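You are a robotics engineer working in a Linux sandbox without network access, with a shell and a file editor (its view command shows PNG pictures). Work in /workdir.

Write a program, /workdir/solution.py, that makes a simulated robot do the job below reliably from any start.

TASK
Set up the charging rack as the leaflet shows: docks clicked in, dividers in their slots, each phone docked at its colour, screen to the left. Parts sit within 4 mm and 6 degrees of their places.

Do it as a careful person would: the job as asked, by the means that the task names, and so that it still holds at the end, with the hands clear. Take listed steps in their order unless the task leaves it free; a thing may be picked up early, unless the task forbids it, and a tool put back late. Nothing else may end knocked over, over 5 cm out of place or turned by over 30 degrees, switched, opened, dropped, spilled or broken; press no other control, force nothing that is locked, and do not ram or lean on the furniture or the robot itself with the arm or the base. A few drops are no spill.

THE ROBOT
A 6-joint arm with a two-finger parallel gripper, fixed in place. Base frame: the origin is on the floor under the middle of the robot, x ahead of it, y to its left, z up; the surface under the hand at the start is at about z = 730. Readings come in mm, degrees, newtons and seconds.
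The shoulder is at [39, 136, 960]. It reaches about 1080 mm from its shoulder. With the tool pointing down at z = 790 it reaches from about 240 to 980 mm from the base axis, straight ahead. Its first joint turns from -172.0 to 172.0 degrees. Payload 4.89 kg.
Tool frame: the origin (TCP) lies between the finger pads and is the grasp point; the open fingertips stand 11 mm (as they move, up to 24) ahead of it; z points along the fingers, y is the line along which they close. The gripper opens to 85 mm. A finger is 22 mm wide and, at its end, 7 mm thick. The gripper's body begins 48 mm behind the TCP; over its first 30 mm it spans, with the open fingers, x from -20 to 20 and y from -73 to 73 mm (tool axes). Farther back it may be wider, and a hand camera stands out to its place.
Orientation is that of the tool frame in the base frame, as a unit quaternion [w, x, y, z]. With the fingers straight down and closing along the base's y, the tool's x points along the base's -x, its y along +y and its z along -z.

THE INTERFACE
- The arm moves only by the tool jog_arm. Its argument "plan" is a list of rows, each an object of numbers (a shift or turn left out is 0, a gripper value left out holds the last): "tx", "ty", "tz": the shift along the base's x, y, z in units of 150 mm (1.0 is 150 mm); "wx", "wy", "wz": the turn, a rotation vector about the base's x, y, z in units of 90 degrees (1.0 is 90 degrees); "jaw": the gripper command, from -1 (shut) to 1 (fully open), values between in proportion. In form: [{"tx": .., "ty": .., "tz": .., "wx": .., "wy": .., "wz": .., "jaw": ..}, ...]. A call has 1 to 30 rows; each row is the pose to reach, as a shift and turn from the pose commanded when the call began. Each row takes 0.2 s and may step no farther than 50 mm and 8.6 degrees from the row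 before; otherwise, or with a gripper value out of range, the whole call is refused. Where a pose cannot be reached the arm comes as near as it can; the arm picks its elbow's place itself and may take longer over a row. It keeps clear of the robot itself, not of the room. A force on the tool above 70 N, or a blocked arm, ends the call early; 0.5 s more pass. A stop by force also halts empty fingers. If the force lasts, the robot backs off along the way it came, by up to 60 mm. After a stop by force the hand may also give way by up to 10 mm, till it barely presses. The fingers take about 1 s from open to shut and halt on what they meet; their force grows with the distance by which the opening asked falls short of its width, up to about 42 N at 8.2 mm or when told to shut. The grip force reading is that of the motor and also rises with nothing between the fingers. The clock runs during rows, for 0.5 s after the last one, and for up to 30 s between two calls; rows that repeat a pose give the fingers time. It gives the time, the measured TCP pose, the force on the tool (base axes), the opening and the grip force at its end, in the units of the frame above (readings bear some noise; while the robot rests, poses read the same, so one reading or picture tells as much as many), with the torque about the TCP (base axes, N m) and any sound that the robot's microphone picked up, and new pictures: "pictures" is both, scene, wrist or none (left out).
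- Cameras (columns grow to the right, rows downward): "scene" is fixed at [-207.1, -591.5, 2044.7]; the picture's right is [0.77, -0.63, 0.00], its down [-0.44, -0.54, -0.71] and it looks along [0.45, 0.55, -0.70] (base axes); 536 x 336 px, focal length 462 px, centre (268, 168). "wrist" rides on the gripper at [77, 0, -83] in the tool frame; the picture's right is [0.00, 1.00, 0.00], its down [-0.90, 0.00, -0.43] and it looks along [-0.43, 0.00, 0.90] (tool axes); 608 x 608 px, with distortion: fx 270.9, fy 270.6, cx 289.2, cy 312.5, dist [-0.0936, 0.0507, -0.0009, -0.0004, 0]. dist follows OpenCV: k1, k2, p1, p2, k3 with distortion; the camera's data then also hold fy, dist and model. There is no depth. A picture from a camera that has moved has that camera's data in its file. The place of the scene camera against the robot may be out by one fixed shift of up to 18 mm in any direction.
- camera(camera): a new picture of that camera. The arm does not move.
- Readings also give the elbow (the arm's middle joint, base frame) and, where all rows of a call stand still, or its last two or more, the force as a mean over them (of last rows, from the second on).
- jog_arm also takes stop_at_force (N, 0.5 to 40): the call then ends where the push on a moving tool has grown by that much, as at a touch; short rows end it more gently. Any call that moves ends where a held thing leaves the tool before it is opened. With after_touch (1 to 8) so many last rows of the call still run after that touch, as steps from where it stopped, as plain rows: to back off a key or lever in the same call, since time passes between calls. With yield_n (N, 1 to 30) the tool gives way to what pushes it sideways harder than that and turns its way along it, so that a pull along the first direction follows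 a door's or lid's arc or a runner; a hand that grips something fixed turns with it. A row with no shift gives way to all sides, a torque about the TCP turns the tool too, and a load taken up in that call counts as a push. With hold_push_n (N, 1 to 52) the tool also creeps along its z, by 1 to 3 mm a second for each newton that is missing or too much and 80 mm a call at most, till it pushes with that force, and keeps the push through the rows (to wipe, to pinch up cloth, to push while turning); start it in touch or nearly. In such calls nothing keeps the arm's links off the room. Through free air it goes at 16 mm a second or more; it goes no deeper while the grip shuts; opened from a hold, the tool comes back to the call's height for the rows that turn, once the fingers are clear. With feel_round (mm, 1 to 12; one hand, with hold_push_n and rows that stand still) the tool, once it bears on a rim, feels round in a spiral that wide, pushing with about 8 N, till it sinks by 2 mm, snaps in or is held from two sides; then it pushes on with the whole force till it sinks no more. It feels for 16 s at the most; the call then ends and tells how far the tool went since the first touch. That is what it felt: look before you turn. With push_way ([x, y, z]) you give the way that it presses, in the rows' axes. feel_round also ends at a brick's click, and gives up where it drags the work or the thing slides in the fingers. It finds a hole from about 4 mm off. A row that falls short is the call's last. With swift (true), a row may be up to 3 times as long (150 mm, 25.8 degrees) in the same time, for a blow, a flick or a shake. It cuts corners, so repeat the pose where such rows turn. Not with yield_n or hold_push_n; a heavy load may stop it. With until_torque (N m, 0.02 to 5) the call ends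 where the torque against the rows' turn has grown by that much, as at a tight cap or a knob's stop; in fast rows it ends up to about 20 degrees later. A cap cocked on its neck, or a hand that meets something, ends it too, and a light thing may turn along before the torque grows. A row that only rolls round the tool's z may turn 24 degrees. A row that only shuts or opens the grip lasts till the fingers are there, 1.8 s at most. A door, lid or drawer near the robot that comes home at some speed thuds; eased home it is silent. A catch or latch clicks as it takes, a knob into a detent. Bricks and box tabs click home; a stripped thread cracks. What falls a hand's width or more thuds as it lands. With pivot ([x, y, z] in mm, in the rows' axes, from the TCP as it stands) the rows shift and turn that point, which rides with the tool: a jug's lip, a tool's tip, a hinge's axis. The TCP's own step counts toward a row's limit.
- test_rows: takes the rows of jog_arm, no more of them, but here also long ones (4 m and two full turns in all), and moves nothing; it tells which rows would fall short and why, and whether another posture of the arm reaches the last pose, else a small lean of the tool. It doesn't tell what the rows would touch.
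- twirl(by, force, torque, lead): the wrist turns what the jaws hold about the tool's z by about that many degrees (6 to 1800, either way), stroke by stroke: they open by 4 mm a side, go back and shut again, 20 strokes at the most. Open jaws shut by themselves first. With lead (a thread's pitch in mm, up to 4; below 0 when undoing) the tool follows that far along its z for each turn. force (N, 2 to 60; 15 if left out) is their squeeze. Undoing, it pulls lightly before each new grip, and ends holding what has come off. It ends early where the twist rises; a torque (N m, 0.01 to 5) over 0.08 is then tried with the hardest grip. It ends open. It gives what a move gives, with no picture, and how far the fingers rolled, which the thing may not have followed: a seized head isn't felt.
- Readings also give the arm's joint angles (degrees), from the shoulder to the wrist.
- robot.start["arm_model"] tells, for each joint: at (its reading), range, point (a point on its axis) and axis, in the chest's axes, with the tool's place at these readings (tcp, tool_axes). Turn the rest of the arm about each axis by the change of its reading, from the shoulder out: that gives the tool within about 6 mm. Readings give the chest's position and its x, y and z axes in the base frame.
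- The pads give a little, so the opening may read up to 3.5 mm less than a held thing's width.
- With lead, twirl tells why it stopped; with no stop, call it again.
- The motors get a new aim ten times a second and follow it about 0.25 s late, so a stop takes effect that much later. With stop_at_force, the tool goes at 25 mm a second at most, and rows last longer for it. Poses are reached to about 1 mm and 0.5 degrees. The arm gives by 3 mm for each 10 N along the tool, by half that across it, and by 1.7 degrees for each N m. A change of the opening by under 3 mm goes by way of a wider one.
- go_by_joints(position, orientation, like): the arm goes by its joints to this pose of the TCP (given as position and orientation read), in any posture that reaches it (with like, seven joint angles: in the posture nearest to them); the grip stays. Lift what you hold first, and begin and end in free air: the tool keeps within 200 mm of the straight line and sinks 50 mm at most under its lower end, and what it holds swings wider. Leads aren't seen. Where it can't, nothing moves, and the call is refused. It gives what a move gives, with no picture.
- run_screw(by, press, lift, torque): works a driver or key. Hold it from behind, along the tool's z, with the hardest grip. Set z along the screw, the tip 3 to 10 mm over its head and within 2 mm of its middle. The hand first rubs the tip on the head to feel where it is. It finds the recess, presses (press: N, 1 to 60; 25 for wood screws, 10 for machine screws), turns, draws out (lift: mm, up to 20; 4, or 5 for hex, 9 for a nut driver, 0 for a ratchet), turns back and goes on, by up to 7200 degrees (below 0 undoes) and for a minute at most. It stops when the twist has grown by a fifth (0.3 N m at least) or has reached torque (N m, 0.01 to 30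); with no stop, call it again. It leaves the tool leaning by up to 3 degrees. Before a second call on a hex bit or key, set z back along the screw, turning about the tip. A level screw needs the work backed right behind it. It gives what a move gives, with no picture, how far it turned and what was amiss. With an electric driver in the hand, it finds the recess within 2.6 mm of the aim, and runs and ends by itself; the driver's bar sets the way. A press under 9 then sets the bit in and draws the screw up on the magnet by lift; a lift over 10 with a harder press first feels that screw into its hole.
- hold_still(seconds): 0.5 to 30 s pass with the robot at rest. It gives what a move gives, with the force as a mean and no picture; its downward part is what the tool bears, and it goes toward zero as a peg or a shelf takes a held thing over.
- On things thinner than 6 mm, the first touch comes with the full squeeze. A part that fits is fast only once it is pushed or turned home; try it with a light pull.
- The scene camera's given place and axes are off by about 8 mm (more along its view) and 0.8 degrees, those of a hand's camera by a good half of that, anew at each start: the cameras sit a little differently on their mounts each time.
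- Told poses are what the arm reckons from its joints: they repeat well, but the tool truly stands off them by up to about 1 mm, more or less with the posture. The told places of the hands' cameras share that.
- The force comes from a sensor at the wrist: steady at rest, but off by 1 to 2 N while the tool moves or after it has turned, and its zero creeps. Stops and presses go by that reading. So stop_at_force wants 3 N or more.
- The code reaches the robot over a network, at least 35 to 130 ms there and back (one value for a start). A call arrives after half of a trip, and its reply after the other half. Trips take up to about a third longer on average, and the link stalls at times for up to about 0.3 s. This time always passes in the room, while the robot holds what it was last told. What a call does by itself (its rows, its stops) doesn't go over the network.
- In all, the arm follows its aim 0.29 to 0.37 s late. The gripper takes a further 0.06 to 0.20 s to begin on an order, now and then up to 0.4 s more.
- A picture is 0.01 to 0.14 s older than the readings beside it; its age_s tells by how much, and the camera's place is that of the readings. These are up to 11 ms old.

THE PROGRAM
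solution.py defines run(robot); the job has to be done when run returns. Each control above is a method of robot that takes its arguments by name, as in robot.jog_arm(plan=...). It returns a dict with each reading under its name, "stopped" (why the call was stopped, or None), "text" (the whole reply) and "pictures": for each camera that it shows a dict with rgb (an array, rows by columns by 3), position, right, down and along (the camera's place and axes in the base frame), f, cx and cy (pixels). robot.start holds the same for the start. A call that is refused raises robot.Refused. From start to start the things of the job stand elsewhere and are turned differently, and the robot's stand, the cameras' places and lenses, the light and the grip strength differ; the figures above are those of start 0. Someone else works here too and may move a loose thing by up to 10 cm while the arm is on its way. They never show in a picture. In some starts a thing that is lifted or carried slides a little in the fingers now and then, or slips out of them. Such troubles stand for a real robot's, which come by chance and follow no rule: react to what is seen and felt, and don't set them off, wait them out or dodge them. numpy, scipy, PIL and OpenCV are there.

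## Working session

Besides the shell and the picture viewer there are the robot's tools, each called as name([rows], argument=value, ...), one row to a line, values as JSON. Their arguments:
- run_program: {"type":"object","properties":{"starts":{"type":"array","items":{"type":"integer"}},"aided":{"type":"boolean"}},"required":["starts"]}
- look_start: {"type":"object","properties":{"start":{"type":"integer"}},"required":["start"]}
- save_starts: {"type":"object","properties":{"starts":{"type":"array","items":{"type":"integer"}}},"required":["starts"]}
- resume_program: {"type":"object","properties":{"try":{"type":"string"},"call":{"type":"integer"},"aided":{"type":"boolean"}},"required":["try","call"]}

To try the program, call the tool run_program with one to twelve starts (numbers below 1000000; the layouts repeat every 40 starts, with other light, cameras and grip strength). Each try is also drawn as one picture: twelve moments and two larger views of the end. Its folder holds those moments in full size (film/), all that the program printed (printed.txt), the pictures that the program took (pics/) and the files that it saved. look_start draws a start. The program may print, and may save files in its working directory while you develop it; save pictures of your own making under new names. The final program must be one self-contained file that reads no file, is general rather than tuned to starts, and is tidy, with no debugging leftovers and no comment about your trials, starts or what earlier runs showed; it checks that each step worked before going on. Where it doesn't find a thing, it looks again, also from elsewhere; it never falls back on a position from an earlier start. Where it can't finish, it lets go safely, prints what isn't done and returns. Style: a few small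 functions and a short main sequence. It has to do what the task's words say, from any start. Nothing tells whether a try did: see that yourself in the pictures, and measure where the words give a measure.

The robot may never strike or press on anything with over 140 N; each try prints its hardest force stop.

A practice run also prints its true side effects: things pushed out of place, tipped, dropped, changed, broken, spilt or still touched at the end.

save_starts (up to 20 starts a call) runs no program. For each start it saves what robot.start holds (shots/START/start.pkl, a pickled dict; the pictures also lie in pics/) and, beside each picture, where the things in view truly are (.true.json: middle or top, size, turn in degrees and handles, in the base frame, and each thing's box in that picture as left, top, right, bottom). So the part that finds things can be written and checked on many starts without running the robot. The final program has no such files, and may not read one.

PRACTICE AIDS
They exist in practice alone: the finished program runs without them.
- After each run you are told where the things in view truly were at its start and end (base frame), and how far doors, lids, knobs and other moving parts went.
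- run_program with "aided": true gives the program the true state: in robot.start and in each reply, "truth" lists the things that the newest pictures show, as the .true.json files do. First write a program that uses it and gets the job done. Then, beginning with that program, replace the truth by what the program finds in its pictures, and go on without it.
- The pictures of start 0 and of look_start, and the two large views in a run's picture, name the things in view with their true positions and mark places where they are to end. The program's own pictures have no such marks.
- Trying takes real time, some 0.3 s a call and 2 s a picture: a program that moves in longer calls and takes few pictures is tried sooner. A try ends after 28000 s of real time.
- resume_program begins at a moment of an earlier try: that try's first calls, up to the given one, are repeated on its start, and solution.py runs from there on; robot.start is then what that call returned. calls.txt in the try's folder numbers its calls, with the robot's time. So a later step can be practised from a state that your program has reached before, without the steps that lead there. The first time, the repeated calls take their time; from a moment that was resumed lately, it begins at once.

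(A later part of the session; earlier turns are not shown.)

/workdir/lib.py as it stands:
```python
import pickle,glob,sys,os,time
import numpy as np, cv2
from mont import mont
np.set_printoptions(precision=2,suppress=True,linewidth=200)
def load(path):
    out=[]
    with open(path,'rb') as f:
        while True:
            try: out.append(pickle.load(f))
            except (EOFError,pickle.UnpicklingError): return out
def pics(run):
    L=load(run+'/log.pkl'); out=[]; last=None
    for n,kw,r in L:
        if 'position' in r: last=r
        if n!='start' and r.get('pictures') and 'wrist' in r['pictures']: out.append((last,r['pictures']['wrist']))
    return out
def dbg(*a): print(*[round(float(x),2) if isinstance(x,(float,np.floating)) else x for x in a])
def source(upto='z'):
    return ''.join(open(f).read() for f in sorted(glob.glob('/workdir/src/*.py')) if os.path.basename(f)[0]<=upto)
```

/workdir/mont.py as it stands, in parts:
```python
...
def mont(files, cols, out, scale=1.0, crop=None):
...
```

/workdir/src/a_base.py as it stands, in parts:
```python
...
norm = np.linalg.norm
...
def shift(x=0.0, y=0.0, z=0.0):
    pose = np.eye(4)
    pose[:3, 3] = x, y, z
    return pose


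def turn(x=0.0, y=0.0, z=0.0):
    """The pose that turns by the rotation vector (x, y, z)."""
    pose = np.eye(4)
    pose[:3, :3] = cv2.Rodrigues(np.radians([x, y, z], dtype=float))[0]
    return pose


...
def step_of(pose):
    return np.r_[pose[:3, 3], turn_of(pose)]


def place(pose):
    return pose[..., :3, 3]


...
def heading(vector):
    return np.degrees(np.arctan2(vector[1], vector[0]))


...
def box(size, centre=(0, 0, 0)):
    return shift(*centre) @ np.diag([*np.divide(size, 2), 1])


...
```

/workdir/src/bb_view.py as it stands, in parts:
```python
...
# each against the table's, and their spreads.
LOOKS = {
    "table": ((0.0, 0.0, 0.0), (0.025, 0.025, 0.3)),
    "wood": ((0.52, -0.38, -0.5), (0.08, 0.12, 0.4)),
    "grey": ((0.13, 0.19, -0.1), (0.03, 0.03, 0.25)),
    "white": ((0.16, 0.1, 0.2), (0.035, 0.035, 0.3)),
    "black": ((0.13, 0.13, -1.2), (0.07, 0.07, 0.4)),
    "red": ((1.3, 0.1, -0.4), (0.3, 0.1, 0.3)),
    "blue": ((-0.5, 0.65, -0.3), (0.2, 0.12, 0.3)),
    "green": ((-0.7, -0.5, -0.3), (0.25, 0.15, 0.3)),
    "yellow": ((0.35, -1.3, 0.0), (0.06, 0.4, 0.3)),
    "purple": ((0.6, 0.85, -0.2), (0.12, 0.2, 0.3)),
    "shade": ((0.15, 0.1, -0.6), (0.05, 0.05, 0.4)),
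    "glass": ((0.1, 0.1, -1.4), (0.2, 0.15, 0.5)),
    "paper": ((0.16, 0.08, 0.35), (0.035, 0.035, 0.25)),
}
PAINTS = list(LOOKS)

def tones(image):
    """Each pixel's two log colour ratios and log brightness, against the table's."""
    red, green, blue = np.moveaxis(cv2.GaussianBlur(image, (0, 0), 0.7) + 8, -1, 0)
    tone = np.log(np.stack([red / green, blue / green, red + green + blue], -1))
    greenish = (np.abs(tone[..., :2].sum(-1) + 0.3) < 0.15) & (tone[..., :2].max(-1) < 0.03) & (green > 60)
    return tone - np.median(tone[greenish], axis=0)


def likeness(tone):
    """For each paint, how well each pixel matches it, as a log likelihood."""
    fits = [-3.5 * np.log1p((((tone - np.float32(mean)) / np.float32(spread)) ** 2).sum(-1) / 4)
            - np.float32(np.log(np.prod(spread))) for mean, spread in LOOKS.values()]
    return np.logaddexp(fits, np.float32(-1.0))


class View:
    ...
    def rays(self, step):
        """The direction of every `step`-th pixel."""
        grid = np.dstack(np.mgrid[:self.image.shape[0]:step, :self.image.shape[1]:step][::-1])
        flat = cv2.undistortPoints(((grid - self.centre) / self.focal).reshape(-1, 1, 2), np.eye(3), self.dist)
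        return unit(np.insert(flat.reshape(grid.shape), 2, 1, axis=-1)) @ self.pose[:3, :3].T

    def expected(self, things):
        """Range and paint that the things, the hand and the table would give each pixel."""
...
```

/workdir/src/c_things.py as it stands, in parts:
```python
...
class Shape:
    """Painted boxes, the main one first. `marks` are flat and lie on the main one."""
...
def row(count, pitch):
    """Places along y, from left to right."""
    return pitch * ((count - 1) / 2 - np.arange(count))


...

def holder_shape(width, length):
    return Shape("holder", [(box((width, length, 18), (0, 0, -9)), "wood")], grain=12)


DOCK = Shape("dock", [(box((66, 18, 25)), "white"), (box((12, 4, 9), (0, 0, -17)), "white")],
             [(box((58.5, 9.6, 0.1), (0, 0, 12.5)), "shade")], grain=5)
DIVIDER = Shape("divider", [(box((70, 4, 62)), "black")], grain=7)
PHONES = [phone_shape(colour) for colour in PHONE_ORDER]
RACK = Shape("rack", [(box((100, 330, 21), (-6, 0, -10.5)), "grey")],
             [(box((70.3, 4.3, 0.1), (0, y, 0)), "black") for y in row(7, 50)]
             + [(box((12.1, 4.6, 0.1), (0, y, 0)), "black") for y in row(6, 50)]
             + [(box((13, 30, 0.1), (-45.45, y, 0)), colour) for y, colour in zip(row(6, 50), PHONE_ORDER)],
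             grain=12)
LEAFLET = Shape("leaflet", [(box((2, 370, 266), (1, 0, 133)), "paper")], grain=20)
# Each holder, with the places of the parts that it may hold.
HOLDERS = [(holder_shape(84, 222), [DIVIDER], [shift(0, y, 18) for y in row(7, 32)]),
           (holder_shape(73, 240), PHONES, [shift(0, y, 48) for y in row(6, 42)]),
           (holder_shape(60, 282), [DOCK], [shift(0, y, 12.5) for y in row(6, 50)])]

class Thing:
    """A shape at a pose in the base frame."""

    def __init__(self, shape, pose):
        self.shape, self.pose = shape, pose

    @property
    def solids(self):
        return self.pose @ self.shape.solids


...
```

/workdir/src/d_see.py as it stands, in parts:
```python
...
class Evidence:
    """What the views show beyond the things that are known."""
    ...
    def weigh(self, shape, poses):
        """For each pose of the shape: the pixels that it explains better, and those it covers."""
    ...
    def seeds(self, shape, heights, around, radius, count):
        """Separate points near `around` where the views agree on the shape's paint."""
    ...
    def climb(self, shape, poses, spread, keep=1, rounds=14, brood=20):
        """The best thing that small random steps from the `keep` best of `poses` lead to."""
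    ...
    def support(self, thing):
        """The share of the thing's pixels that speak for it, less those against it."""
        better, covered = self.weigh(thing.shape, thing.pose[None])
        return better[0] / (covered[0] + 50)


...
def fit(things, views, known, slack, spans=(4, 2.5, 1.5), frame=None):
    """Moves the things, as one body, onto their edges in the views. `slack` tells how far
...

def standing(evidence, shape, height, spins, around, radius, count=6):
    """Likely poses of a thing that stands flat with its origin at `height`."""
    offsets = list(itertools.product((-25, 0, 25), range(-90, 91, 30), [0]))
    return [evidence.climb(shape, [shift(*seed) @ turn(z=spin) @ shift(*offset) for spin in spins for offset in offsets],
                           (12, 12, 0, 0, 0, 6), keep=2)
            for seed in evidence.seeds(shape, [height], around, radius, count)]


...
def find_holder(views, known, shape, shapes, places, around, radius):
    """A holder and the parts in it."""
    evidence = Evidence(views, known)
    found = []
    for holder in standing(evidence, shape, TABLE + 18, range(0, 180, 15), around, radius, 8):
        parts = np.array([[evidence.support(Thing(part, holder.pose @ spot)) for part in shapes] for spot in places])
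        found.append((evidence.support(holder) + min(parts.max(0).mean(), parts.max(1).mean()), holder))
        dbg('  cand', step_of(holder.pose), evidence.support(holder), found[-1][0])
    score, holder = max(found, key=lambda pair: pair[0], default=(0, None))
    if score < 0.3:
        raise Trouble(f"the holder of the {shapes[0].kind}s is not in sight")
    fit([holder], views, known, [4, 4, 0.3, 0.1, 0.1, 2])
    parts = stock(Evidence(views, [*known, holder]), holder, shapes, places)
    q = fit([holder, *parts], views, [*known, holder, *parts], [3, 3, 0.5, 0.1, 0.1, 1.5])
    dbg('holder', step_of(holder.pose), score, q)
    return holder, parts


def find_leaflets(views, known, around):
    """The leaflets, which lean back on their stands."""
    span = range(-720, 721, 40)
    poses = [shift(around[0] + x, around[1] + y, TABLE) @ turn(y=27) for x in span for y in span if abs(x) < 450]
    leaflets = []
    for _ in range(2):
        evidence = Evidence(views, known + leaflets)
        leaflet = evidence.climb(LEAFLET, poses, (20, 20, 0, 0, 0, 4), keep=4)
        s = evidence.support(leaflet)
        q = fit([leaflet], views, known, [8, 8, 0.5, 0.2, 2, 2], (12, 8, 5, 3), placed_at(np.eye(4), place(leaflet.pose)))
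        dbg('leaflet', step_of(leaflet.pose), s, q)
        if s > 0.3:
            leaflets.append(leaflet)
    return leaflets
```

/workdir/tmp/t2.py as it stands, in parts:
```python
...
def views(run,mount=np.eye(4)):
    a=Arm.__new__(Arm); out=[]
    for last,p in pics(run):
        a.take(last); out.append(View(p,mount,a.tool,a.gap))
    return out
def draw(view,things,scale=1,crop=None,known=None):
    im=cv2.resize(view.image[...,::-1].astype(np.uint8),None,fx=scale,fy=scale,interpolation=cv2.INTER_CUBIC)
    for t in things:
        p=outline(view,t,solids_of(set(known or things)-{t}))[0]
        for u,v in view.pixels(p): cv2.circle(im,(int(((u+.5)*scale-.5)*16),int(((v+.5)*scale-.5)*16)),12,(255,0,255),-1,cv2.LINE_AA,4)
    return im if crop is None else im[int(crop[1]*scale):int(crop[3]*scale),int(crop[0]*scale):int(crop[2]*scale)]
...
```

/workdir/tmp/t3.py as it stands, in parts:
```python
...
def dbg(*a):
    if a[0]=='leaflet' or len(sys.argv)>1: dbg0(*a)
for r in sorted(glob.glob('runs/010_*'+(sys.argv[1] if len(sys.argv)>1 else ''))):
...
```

View /workdir/tmp/m.png

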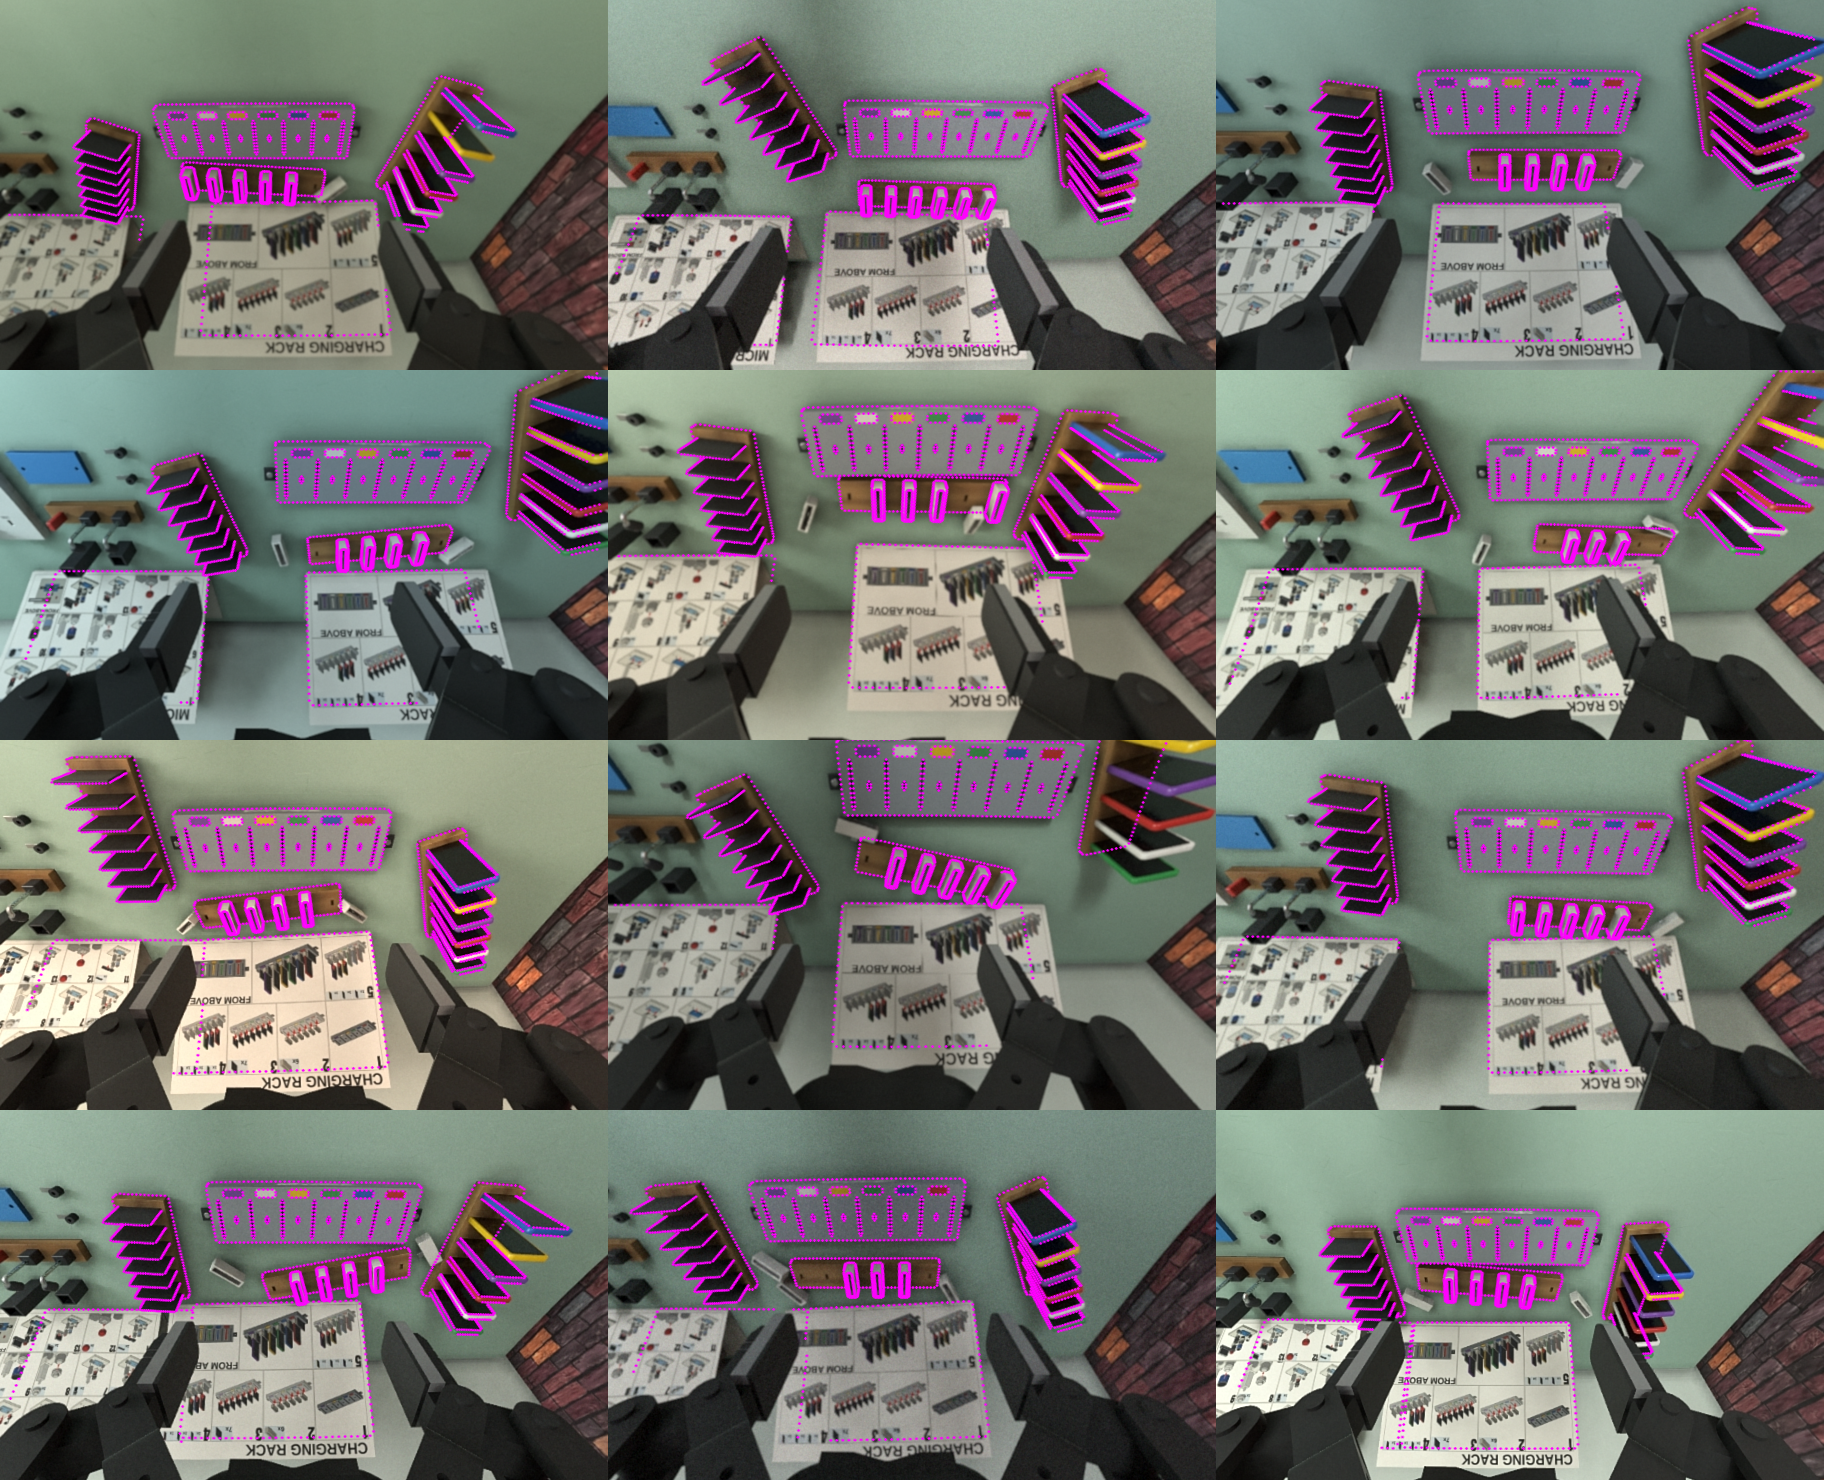

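```bash
cd /workdir; sed -i 's/box((2, 370, 266), (1, 0, 133))/box((2, 420, 297), (1, 0, 148.5))/' src/c_things.py; sed -i 's/turn(y=27)/turn(y=28)/; s/\[8, 8, 0.5, 0.2, 2, 2\]/[8, 8, 0.5, 0.1, 0.5, 1]/; s/parts = stock(Evidence(views, \[\*known, holder\]), holder/parts = stock(evidence, holder/' src/d_see.py
cat > tmp/t4.py <<'E'
exec(open('/workdir/tmp/t2.py').read().split("if __name__")[0])
C=pickle.load(open('tmp/cal.pkl','rb')); K=pickle.load(open('tmp/known.pkl','rb'))
ALL=[RACK,DOCK,DIVIDER,LEAFLET,*PHONES]+[h[0] for h in HOLDERS]
def things(r):
    out=[]
    for kind,size,paint,pose in K[r]:
        s=[s for s in ALL if s.kind==kind and np.allclose(s.size,size) and s.paints[0]==paint][0]
        if kind=='phone' and pose[0,1]>0: pose=pose@turn(z=180)
        out.append(Thing(s,pose))
    return out
if __name__=='__main__':
  S={k:[] for k in PAINTS}; rng=np.random.default_rng(0)
  for r in C:
    T=things(r)
    if sum(t.shape.kind=='phone' for t in T)<6: continue
    for v in views(r,C[r][0]):
        d,p=v.expected(T); tn=tones(v.image)
        hand=v.expected([])[0]<1e9
        P=v.eye+v.rays(1)*((730-v.eye[2])/v.rays(1)[...,2:])
        c=place(T[0].pose); near=(abs(P[...,0]-c[0])<170)&(abs(P[...,1]-c[1]-50)<380)&(v.rays(1)[...,2]<0)
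        for k,n in enumerate(PAINTS):
            m=(p==k)&~cv2.dilate(hand.astype(np.uint8),np.ones((15,15))).astype(bool)
            if k==0: m&=near
            m=cv2.erode(m.astype(np.uint8),np.ones((5,5) if n!='shade' else (3,3))).astype(bool)
            x=tn[m]
            if len(x)>20: S[n].append(x[rng.integers(len(x),size=min(len(x),400))])
  S={k:np.concatenate(v) for k,v in S.items()}; pickle.dump(S,open('tmp/S.pkl','wb'))
  for k,x in S.items():
    q=np.percentile(x,[5,16,50,84,95],axis=0); print(k,len(x),*q.T)
E
python tmp/t3.py | cut -c1-170; python tmp/t4.py; python -c "import matplotlib; print(matplotlib.__version__)"
```

```text
runs/010_start100
     7 [ 1.1   0.34 -0.21  0.5 ]     6 [ 0.45  0.07  0.33 -0.13]     5 leaflet [921.51 262.48 730.27  -0.39  27.87   1.54] 0.88 0.67
leaflet [ 977.42 -289.76  730.02    0.03   28.06   -0.13] 0.81 0.36
runs/010_start103
     7 [-1.12 -0.24 -0.93  0.07]     6 [-0.07 -1.28 -0.11 -0.2 ]     6 leaflet [952.59 336.26 730.47  -0.21  27.42   0.79] 0.86 0.78
leaflet [ 971.37 -170.83  730.17    0.09   28.07   -0.34] 0.9 0.84
runs/010_start105
     7 [ 0.23  0.93 -0.57  0.42]     6 [-0.3   0.49 -0.35 -0.04]     4 leaflet [927.27 334.42 730.31   0.08  27.81  -0.38] 0.9 0.68
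leaflet [ 926.61 -219.09  730.18   -0.07   28.01    0.29] 0.92 0.83
runs/010_start111
     7 [-0.07  0.02 -0.52 -0.21]     6 [-0.3  -0.66  0.11 -0.07]     4 leaflet [927.05 520.9  730.36  -0.14  27.81   0.65] 0.92 0.84
leaflet [ 925.65 -120.45  730.28   -0.02   27.99    0.01] 0.94 0.83
runs/010_start113
     7 [-0.2  -0.99 -0.53  0.33]WRONG small blue phone 0.9986215564240868
     6 [-0.54 -1.72 -0.25 -0.01]     4 leaflet [852.38 413.25 730.14   0.67  28.36  -2.64] 0.91 0.81
leaflet [ 875.03 -189.81  730.      0.01   28.05   -0.07] 0.84 0.5
runs/010_start117
     7 [ 0.7   0.03 -0.68 -0.5 ]WRONG small blue phone 0.995325017314224
     6 [ 1.13 -0.55 -0.31 -0.54]     3 leaflet [924.15 429.94 730.21  -0.09  28.08   0.43] 0.91 0.85
leaflet [ 924.31 -120.59  730.23    0.03   28.04   -0.18] 0.92 0.84
runs/010_start82
     7 [-0.49 -0.3  -0.53  0.38]     6 [-1.28 -0.29 -0.18  0.62]     4 leaflet [912.24 248.26 730.2   -0.92  27.97   3.7 ] 0.89 0.93
leaflet [ 925.42 -271.39  730.25   -0.1    28.07    0.45] 0.88 0.84
runs/010_start85
     7 [-1.19  0.24 -0.74 -0.51]WRONG small purple phone 0.9639074016577022
WRONG small white phone 0.9639074016577022
     4 [ 0.46 -0.67 -0.35 -0.56]     5 leaflet [820.3  383.86 730.09   0.21  28.41  -0.8 ] 0.9 0.88
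leaflet [ 821.86 -170.33  730.19    0.03   28.18   -0.2 ] 0.94 0.87
runs/010_start86
     7 [ 0.61 -0.45 -0.19  0.33]     6 [ 0.26  0.03  0.16 -0.26]     5 leaflet [915.54 456.99 730.28  -0.57  27.94   2.36] 0.92 0.78
leaflet [ 927.55 -170.28  730.24   -0.06   27.86    0.3 ] 0.94 0.83
runs/010_start90
     7 [-1.56  0.1  -0.    0.44]     6 [-1.73  0.42  0.19  0.51]     4 leaflet [897.31 227.8  730.25  -0.51  27.88   2.02] 0.89 0.89
leaflet [ 925.43 -219.99  730.22   -0.09   27.96    0.49] 0.91 0.81
runs/010_start97
     7 [-0.73  0.23  0.    1.01]     6 [-1.09 -0.75 -0.27 -0.31]     3 leaflet [911.02 236.78 730.16  -0.99  27.99   3.91] 0.89 0.87
leaflet [ 926.46 -290.7   730.1     0.01   27.94   -0.07] 0.79 0.46
runs/010_start99
     7 [-0.63  0.18 -0.51  0.5 ]     4 [-1.41 -0.61  0.21  0.14]     4 leaflet [970.08 226.95 730.17  -0.31  28.04   1.2 ] 0.87 0.93
leaflet [ 974.3  -182.94  730.05    0.13   28.03   -0.6 ] 0.67 0.58
table 54800 [-0.02 -0.01  0.    0.02  0.06] [-0.03 -0.02 -0.    0.01  0.03] [-0.59 -0.3  -0.01  0.17  0.26]
wood 54800 [0.31 0.35 0.38 0.42 0.45] [-0.33 -0.3  -0.25 -0.2  -0.15] [-1.36 -1.04 -0.66 -0.33 -0.16]
grey 50268 [0.08 0.09 0.1  0.11 0.12] [0.1  0.11 0.13 0.14 0.14] [-0.31 -0.17  0.01  0.15  0.22]
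white 50599 [0.12 0.13 0.15 0.19 0.25] [-0.01  0.02  0.06  0.07  0.08] [-0.53 -0.26  0.25  0.48  0.6 ]
black 50072 [0.05 0.07 0.12 0.19 0.25] [-0.04  0.03  0.1   0.14  0.16] [-1.85 -1.62 -1.3  -0.93 -0.73]
red 37405 [0.88 1.06 1.2  1.27 1.32] [-0.06 -0.02  0.01  0.04  0.07] [-0.66 -0.47 -0.32 -0.15 -0.02]
blue 37090 [-0.46 -0.38 -0.3  -0.17 -0.  ] [0.32 0.52 0.63 0.66 0.68] [-1.16 -0.5  -0.29 -0.1   0.13]
green 40097 [-0.69 -0.63 -0.55 -0.46 -0.38] [-0.48 -0.46 -0.42 -0.36 -0.31] [-0.58 -0.48 -0.34 -0.17 -0.07]
yellow 38552 [0.27 0.29 0.32 0.34 0.36] [-1.47 -1.32 -1.07 -0.8  -0.58] [-0.72 -0.16  0.04  0.2   0.32]
purple 38437 [0.37 0.42 0.48 0.55 0.59] [0.52 0.6  0.7  0.79 0.82] [-0.67 -0.41 -0.17  0.01  0.1 ]
shade 43903 [0.12 0.13 0.15 0.18 0.21] [-0.    0.02  0.04  0.06  0.07] [-1.23 -0.97 -0.66 -0.38 -0.16]
glass 32432 [-0.02  0.    0.26  0.46  0.59] [-0.41 -0.34 -0.02  0.06  0.29] [-2.14 -1.86 -1.33 -0.83 -0.51]
paper 53456 [0.11 0.14 0.15 0.17 0.19] [0.02 0.04 0.05 0.07 0.1 ] [-0.77 -0.32  0.27  0.45  0.54]Traceback (most recent call last):
  File "<string>", line 1, in <module>
    import matplotlib; print(matplotlib.__version__)
    ^^^^^^^^^^^^^^^^^
ModuleNotFoundError: No module named 'matplotlib'
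```

```bash
cd /workdir; python - <<'E'
p='/workdir/src/bb_view.py'; t=open(p).read()
i=t.index('LOOKS = {'); j=t.index('PAINTS =')
t=t[:i]+'''LOOKS = {
    "table": ((0.0, 0.0, -0.05), (0.022, 0.022, 0.3)),
    "wood": ((0.38, -0.25, -0.65), (0.04, 0.055, 0.4)),
    "grey": ((0.1, 0.125, -0.05), (0.02, 0.022, 0.25)),
    "white": ((0.155, 0.055, 0.15), (0.028, 0.028, 0.35)),
    "shade": ((0.15, 0.045, -0.7), (0.035, 0.035, 0.3)),
    "black": ((0.11, 0.1, -1.3), (0.055, 0.05, 0.35)),
    "glass": ((0.15, 0.05, -1.6), (0.15, 0.15, 0.4)),
    "red": ((1.15, 0.01, -0.3), (0.17, 0.05, 0.25)),
    "blue": ((-0.28, 0.6, -0.3), (0.11, 0.09, 0.3)),
    "green": ((-0.53, -0.41, -0.3), (0.1, 0.07, 0.25)),
    "yellow": ((0.32, -1.05, 0.0), (0.04, 0.25, 0.25)),
    "purple": ((0.48, 0.68, -0.2), (0.08, 0.12, 0.25)),
}
'''+t[j:]
open(p,'w').write(t)
E
sed -i 's/"paper"/"white"/' src/c_things.py;  sed -i 's/\[8, 8, 0.5, 0.1, 0.5, 1\]/[8, 8, 0.1, 0.02, 0.1, 1]/' src/d_see.py; sed -i "s/a\[0\]=='leaflet'/a[0]=='xx'/" tmp/t3.py; python tmp/t3.py | cut -c1-170; python tmp/t3.py 85 | grep -v cand | cut -c1-100 | sed -n 9,18p
```

```text
runs/010_start100
     7 [ 1.08  0.38 -0.2   0.49]     6 [ 0.45  0.06  0.35 -0.16]     6 runs/010_start103
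     7 [-1.12 -0.23 -0.93  0.08]     6 [-0.04 -1.22 -0.25 -0.21]     6 runs/010_start105
     7 [ 0.2   0.97 -0.59  0.41]     6 [-0.28  0.47 -0.39 -0.07]     4 runs/010_start111
     7 [-0.04  0.01 -0.53 -0.21]     6 [-0.28 -0.71  0.07 -0.1 ]     4 runs/010_start113
     7 [-0.21 -1.   -0.55  0.34]WRONG small blue phone 0.9986460286596417
     6 [-0.51 -1.71 -0.26  0.02]     4 runs/010_start117
     4 [-9.84 -2.86 -0.41 -0.43]     6 [ 1.09 -0.59 -0.28 -0.5 ]     3 runs/010_start82
     7 [-0.49 -0.3  -0.54  0.38]     6 [-1.27 -0.32 -0.17  0.6 ]     4 runs/010_start85
     7 [-1.15  0.19 -0.77 -0.51]     6 [ 0.23 -0.63 -0.27 -0.47]     5 runs/010_start86
     7 [ 0.59 -0.44 -0.19  0.33]     6 [ 0.27  0.01  0.13 -0.28]     5 runs/010_start90
     7 [-1.68  0.15  0.06  0.43]     6 [-1.8   0.34  0.31  0.55]     4 runs/010_start97
     7 [-0.73  0.24  0.    1.01]     6 [-1.1  -0.73 -0.25 -0.3 ]     3 runs/010_start99
     7 [-0.67  0.21 -0.47  0.49]     4 [-1.98 -0.81  0.19  0.11]     4 
holder [683.85  57.34 747.23   0.01   0.01 108.49] 1.3 0.72
   stock blue 0.4
   stock yellow 0.24
   stock purple 0.45
   stock red 0.66
   stock white 0.51
   stock green 0.46
holder [565.43 616.37 747.73  -0.     0.01 105.53] 0.9 0.69
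   stock white -0.08
   stock white 0.96
```

```bash
cd /workdir; python - <<'E'
p='/workdir/src/bb_view.py'; t=open(p).read()
t=t.replace('PAINTS = list(LOOKS)','PAINTS = [*LOOKS, "phone"]')
t=t.replace('''    return np.logaddexp(fits, np.float32(-1.0))''','''    any_phone = np.max(fits[PAINTS.index("red"):], axis=0)
    return np.logaddexp([*fits, any_phone], np.float32(-1.0))''')
open(p,'w').write(t)
p='/workdir/src/c_things.py'; t=open(p).read()
i=t.index('def holder_shape'); j=t.index('DOCK = ')
t=t[:i]+'''class Holder(Shape):
    """A wooden block with a row of places for parts; `full` is its look with all of them in."""

    def __init__(self, width, length, parts, paint, row_of_places, height):
        block = (box((width, length, 18), (0, 0, -9)), "wood")
        super().__init__("holder", [block], grain=12)
        self.parts = parts
        self.places = [shift(0, y, height) for y in row_of_places]
        self.full = Shape("holder", [block] + [(spot @ parts[0].solids[0], paint) for spot in self.places], grain=18)


'''+t[j:]
i=t.index('# Each holder, with'); j=t.index('class Thing')
t=t[:i]+'''HOLDERS = [Holder(84, 222, [DIVIDER], "black", row(7, 32), 18),
           Holder(73, 240, PHONES, "phone", row(6, 42), 48),
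           Holder(60, 282, [DOCK], "white", row(6, 50), 12.5)]


'''+t[j:]
open(p,'w').write(t)
p='/workdir/src/d_see.py'; t=open(p).read()
i=t.index('def standing'); j=t.index('def find_leaflets')
t=t[:i]+'''def find_standing(views, known, shape, height, spins, around, radius):
    """The likeliest pose of a thing that stands flat with its origin at `height`, or None."""
    evidence = Evidence(views, known)
    offsets = list(itertools.product((-20, 20), range(-90, 91, 30), [0]))
    found = [evidence.climb(shape, [shift(*seed) @ turn(z=spin) @ shift(*offset)
                                    for spin in spins for offset in offsets], (12, 12, 0, 0, 0, 6), keep=2)
             for seed in evidence.seeds(shape, [height], around, radius, 8)]
    best = max(found, key=evidence.support, default=None)
    dbg('standing', shape.size, np.array(sorted(evidence.support(f) for f in found)), best and step_of(best.pose))
    return best.pose if best and evidence.support(best) > 0.2 else None


def stock(views, known, holder):
    """The parts that stand in a holder."""
    evidence = Evidence(views, known)
    parts = [max((Thing(shape, holder.pose @ spot @ turn(z=spin)) for shape in holder.shape.parts for spin in (0, 180)),
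                 key=evidence.worth) for spot in holder.shape.places]
    dbg('stock', [PAINTS[part.shape.paints[0]] for part in parts], np.array([evidence.support(part) for part in parts]))
    return [part for part in parts if evidence.support(part) > 0.2]


'''+t[j:]
open(p,'w').write(t)
E
cat > tmp/t3.py <<'E'
exec(open('/workdir/tmp/t2.py').read().split("if __name__")[0])
C=pickle.load(open('tmp/cal.pkl','rb')); out={}; ims=[]
dbg0=dbg
def dbg(*a):
    if a[0] in ('standing','stock'): dbg0(*a)
for r in sorted(glob.glob('runs/010_*'+(sys.argv[1] if len(sys.argv)>1 else ''))):
    V=views(r,C[r][0]); known=[Thing(RACK,C[r][1])]; T=pickle.load(open(r+'/truth.pkl','rb')); t0=time.time()
    print(r)
    for sh,k in zip(HOLDERS,(9,10,2)):
        h=Thing(sh,find_standing(V[:1],known,sh.full,748,range(0,180,15),place(known[0].pose),450))
        W=[V[0],V[k]]
        h.pose=Evidence(W,known).climb(sh.full,[h.pose],(6,6,0,0,0,3),brood=40).pose
        fit([h],W,known,[4,4,.3,.1,.1,2])
        ps=stock(W,known+[h],h); known+=[h,*ps]
        q=fit([h,*ps],W,known,[3,3,.3,.1,.1,1.5])
        e=[]
        for p in ps:
            t=min([t for t in T if p.shape.kind in t['name']],key=lambda t:norm(t['centre']-place(p.pose)))
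            e.append(np.r_[place(p.pose)-t['centre'],(heading(p.pose[:3,1])-t['yaw']+90)%180-90])
            if p.shape.kind=='phone' and (PAINTS[p.shape.paints[0]] not in t['name'] or p.pose[0,1]>0): print('WRONG',t['name'])
        if k!=2: print('    ',len(ps),np.median(e,0),round(q,2))
    known+=find_leaflets(V[:4],known,place(known[0].pose))
    out[r]=[(t.shape.kind,t.shape.size,t.shape.paints[0],t.pose) for t in known]
    ims.append(draw(V[0],known)[150:400])
pickle.dump(out,open('tmp/known.pkl','wb')); mont(ims,3,'tmp/m.png')
E
python tmp/t3.py | sed "s/'//g; s/black, //g; s/standing \[[^]]*\]/st/" | cut -c1-120
```

```text
runs/010_start100
st [0.14 0.27 0.3  0.32 0.35 0.39 0.44 0.49] [925.1  307.09 748.     0.     0.    94.16]
stock [black] [-0.2   0.48  0.68  0.71  0.66  0.56  0.44]
     6 [167.48 374.38  -0.02  27.91] 0.17
st [-0.06 -0.06  0.07  0.07  0.08  0.36  0.37  0.37] [750.73 524.3  748.     0.     0.    77.41]
stock [blue, yellow, purple, red, white, green] [0.42 0.48 0.59 0.31 0.34 0.55]
     6 [ 0.48  0.08  0.02 -0.09] 0.62
st [0.14 0.36 0.36 0.56 0.56] [839.64 204.58 748.     0.     0.    -2.73]
stock [white, white, white, white, white, white] [-0.63  0.08  0.25  0.34  0.37  0.38]
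runs/010_start103
st [-0.01  0.19  0.46  0.47  0.47  0.5   0.5   0.56] [686.51  97.72 748.     0.     0.   111.11]
stock [black] [0.52 0.45 0.6  0.71 0.7  0.74 0.67]
     7 [-1.07 -0.72 -0.44  0.21] 0.66
st [-0.1   0.27  0.27  0.27  0.27  0.27  0.28  0.31] [747.71 620.46 748.     0.     0.   137.73]
stock [blue, yellow, purple, red, white, green] [-0.26  0.06 -0.1   0.18  0.19 -0.2 ]
     0 nan 0.07
st [0.08 0.72 0.72] [888.49 352.36 748.     0.     0.   175.34]
stock [white, white, white, white, white, white] [0.84 0.94 0.91 0.88 0.89 0.89]
runs/010_start105
st [0.03 0.27 0.28 0.29 0.29 0.31 0.63 0.63] [753.18  23.01 748.     0.     0.    79.46]
stock [black] [0.29 0.55 0.82 0.57 0.72 0.81 0.76]
     7 [ 0.33  0.62 -0.37  0.53] 0.68
st [-0.    0.05  0.09  0.09  0.09  0.09  0.31  0.31] [659.89 643.56 748.     0.     0.   135.91]
stock [blue, yellow, purple, red, white, green] [0.33 0.58 0.45 0.23 0.43 0.49]
WRONG small blue phone
     6 [-0.07  0.39 -0.3  -0.28] 0.56
st [0.14 0.52 0.67 0.67] [803.07 361.25 748.     0.     0.   179.65]
stock [white, white, white, white, white, white] [-0.88  0.95  0.95  0.95  0.95 -0.59]
runs/010_start111
st [0.04 0.23 0.25 0.27 0.28 0.29 0.36 0.61] [758.5  117.72 748.     0.     0.   102.75]
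stock [black] [0.46 0.59 0.76 0.73 0.69 0.74 0.83]
     7 [-0.17 -0.22 -0.39 -0.24] 0.79
st [-0.2   0.12  0.12  0.15  0.15  0.16  0.33] [660.7  703.17 748.     0.     0.   138.61]
stock [yellow, purple, red, white, green, white] [ 0.37  0.23  0.02  0.44  0.5  -0.03]
WRONG small purple phone
     4 [ 0.42 -0.09 -0.15 -0.03] 0.55
st [0.1 0.7 0.7 0.7] [834.59 457.68 748.     0.     0.     7.04]
stock [white, white, white, white, white, white] [-0.29  0.92  0.93  0.94  0.94 -0.84]
runs/010_start113
st [0.31 0.33 0.33 0.5  0.53 0.53 0.54 0.61] [707.66   9.07 748.     0.     0.    80.02]
stock [black] [0.02 0.33 0.75 0.5  0.64 0.75 0.79]
     6 [-0.69 -0.94 -0.35  0.44] 0.74
st [0.18 0.18 0.18 0.18 0.23 0.37] [700.12 562.17 748.     0.     0.    88.1 ]
stock [blue, yellow, purple, red, white, green] [0.37 0.57 0.73 0.16 0.26 0.45]
     5 [-0.2  -1.57 -0.35 -0.1 ] 0.65
st [0.06 0.64 0.64 0.64] [716.86 332.94 748.     0.     0.    -0.86]
stock [white, white, white, white, white, white] [ 0.95 -0.67  0.95  0.95  0.91 -0.82]
runs/010_start117
st [-0.14  0.29  0.3   0.43  0.43  0.44  0.45  0.56] [671.67 125.3  748.     0.     0.   103.36]
stock [black] [0.21 0.1  0.25 0.24 0.45 0.58 0.57]
     6 [ 0.71 -0.23 -0.42 -0.28] 0.76
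st [-0.23  0.01  0.06  0.07  0.07  0.38  0.42] [653.82 677.65 748.     0.     0.    85.36]
stock [blue, yellow, purple, red, white, green] [0.45 0.55 0.7  0.23 0.28 0.51]
WRONG small blue phone
     6 [ 0.96 -0.44 -0.46 -0.45] 0.67
st [0.1  0.55 0.55] [836.54 489.68 748.     0.     0.   174.54]
stock [white, white, white, white, white, white] [-0.9   0.95  0.94  0.94 -0.56 -0.7 ]
runs/010_start82
st [0.18 0.25 0.33 0.33 0.34 0.35 0.43 0.61] [656.7   21.88 748.     0.     0.    88.9 ]
stock [black] [0.19 0.5  0.69 0.5  0.65 0.79 0.82]
     6 [-0.58 -0.33 -0.34  0.59] 0.83
st [0.11 0.13 0.13 0.14 0.14 0.32 0.33 0.34] [ 664.07 -287.7   748.      0.      0.    116.18]
stock [red, red, red, red, red, white] [ 0.    0.    0.    0.    0.   -0.07]
     0 nan 0.09
st [0.05 0.68 0.68 0.68] [815.9  233.39 748.     0.     0.     7.73]
stock [white, white, white, white, white, white] [-0.82  0.94  0.9   0.89  0.85 -0.55]
runs/010_start85
st [0.05 0.23 0.27 0.28 0.3  0.34 0.34 0.59] [684.2   58.87 748.     0.     0.   107.83]
stock [black] [0.33 0.49 0.64 0.67 0.65 0.64 0.75]
     7 [-0.69 -0.39 -0.35 -0.39] 0.59
st [0.08 0.1  0.1  0.1  0.11 0.39] [567.46 615.15 748.     0.     0.   106.07]
stock [blue, yellow, purple, red, white, green] [0.46 0.44 0.46 0.25 0.41 0.47]
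WRONG small blue phone
     6 [-0.03 -0.32 -0.45 -0.54] 0.57
st [0.11 0.66 0.66] [732.38 357.75 748.     0.     0.   166.22]
stock [white, white, white, white, white, white] [-0.87  0.95  0.95  0.94  0.94  0.93]
runs/010_start86
st [0.21 0.21 0.22 0.25 0.26 0.28 0.3  0.62] [688.39  42.26 748.     0.     0.    80.06]
stock [black] [0.04 0.38 0.77 0.47 0.6  0.82 0.73]
     6 [ 0.62 -0.4  -0.25  0.51] 0.78
st [-0.08  0.07  0.07  0.08  0.08  0.08  0.31  0.31] [647.76 628.97 748.     0.     0.   135.49]
stock [blue, yellow, purple, red, white, green] [0.38 0.56 0.46 0.24 0.46 0.5 ]
WRONG small blue phone
     6 [ 0.76  0.53 -0.08 -0.38] 0.59
st [0.13 0.51 0.64 0.64] [834.17 437.61 748.     0.     0.    -3.57]
stock [white, white, white, white, white, white] [-0.67  0.94  0.94  0.95  0.95  0.95]
runs/010_start90
st [0.3  0.32 0.33 0.33 0.34 0.36 0.38 0.38] [903.8  288.47 748.     0.     0.    97.07]
stock [black] [-0.35  0.32  0.63  0.7   0.68  0.52  0.35]
     6 [ 72.62 267.42   0.    14.09] 0.19
st [-0.1  -0.1   0.03  0.04  0.06  0.08  0.34  0.34] [742.35 609.02 748.     0.     0.    86.07]
stock [blue, yellow, purple, red, white, green] [0.32 0.49 0.73 0.26 0.34 0.51]
WRONG small blue phone
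     6 [-1.52  0.37 -0.04  0.5 ] 0.66
st [0.15 0.38 0.46 0.54] [810.53 370.3  748.     0.     0.    16.07]
stock [white, white, white, white, white, white] [-0.79  0.93  0.94  0.94  0.84 -0.65]
runs/010_start97
st [0.17 0.26 0.35 0.36 0.36 0.4  0.6  0.6 ] [737.4  -63.88 748.     0.     0.    93.69]
stock [black] [0.43 0.58 0.73 0.68 0.7  0.73 0.74]
     7 [-0.51 -0.25 -0.03  0.93] 0.72
st [0.22 0.22 0.25 0.25 0.28 0.3 ] [ 668.27 -310.71  748.      0.      0.    123.4 ]
stock [red, red, red, red, red, white] [0.   0.   0.   0.   0.   0.21]
WRONG small blue phone
     1 [ 109.56 -741.95    0.02    2.73] 0.18
st [0.08 0.45 0.67] [807.47 215.14 748.     0.     0.     0.95]
stock [white, white, white, white, white, white] [-0.84  0.93  0.87  0.79 -0.85 -0.25]
runs/010_start99
st [0.1  0.43 0.45 0.45 0.46 0.46 0.61 0.61] [816.91  14.4  748.     0.     0.    89.04]
stock [black] [0.47 0.73 0.8  0.58 0.49 0.54 0.64]
     7 [-0.33 -0.04 -0.38  0.5 ] 0.86
st [-0.01  0.13  0.13  0.13  0.13  0.14  0.29  0.3 ] [822.24 539.61 748.     0.     0.   109.31]
stock [blue, yellow, purple, red, white, green] [0.48 0.72 0.28 0.28 0.4  0.41]
     6 [-0.25 -0.14  0.02  0.3 ] 0.77
st [0.17 0.67 0.67 0.67] [828.36 249.09 748.     0.     0.   175.62]
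stock [white, white, white, white, white, white] [-0.66  0.73  0.82  0.94  0.93 -0.8 ]
numpy/_core/fromnumeric.py:3860: RuntimeWarning: Mean of empty slice.
  return _methods._mean(a, axis=axis, dtype=dtype,
numpy/_core/_methods.py:144: RuntimeWarning: invalid value encountered in scalar divide
  ret = ret.dtype.type(ret / rcount)
```

```bash
cd /workdir; cat > tmp/t5.py <<'E'
exec(open('/workdir/tmp/t4.py').read().split("if __name__")[0])
r='runs/010_start86'; V=views(r,C[r][0]); T=things(r)
b=[t for t in T if t.shape is PHONES[1]][0]
for k in (0,3,10):
    e=Evidence([V[k]],[t for t in T if t.shape.kind!='phone'])
    print(k,e.weigh(b.shape,np.array([b.pose,b.pose@turn(z=180)])))
print(b.pose, np.bincount(b.shape.spots[2]))
pal=np.array([(150,200,150),(40,90,140),(160,140,130),(255,255,255),(120,120,120),(0,0,0),(60,0,60),(0,0,255),(255,0,0),(0,160,0),(0,255,255),(255,0,160),(0,128,255)],np.uint8)
ims=[]
for k in (0,3,10):
    v=V[k]; c=v.like[:-1].argmax(0); c[v.like[:-1].max(0)<0]=12; ims+=[draw(v,[b])[:420],pal[c][:420]]
mont(ims[::2]+ims[1::2],3,'tmp/m.png')
E
python tmp/t5.py
```

```text
Traceback (most recent call last):
  File "/workdir/tmp/t5.py", line 1, in <module>
    exec(open('/workdir/tmp/t4.py').read().split("if __name__")[0])
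    ~~~~^^^^^^^^^^^^^^^^^^^^^^^^^^^^^^^^^^^^^^^^^^^^^^^^^^^^^^^^^^^
  File "<string>", line 1
    exec(open('/workdir/tmp/t2.py').read().split("
                                                 ^
SyntaxError: unterminated string literal (detected at line 1)
```

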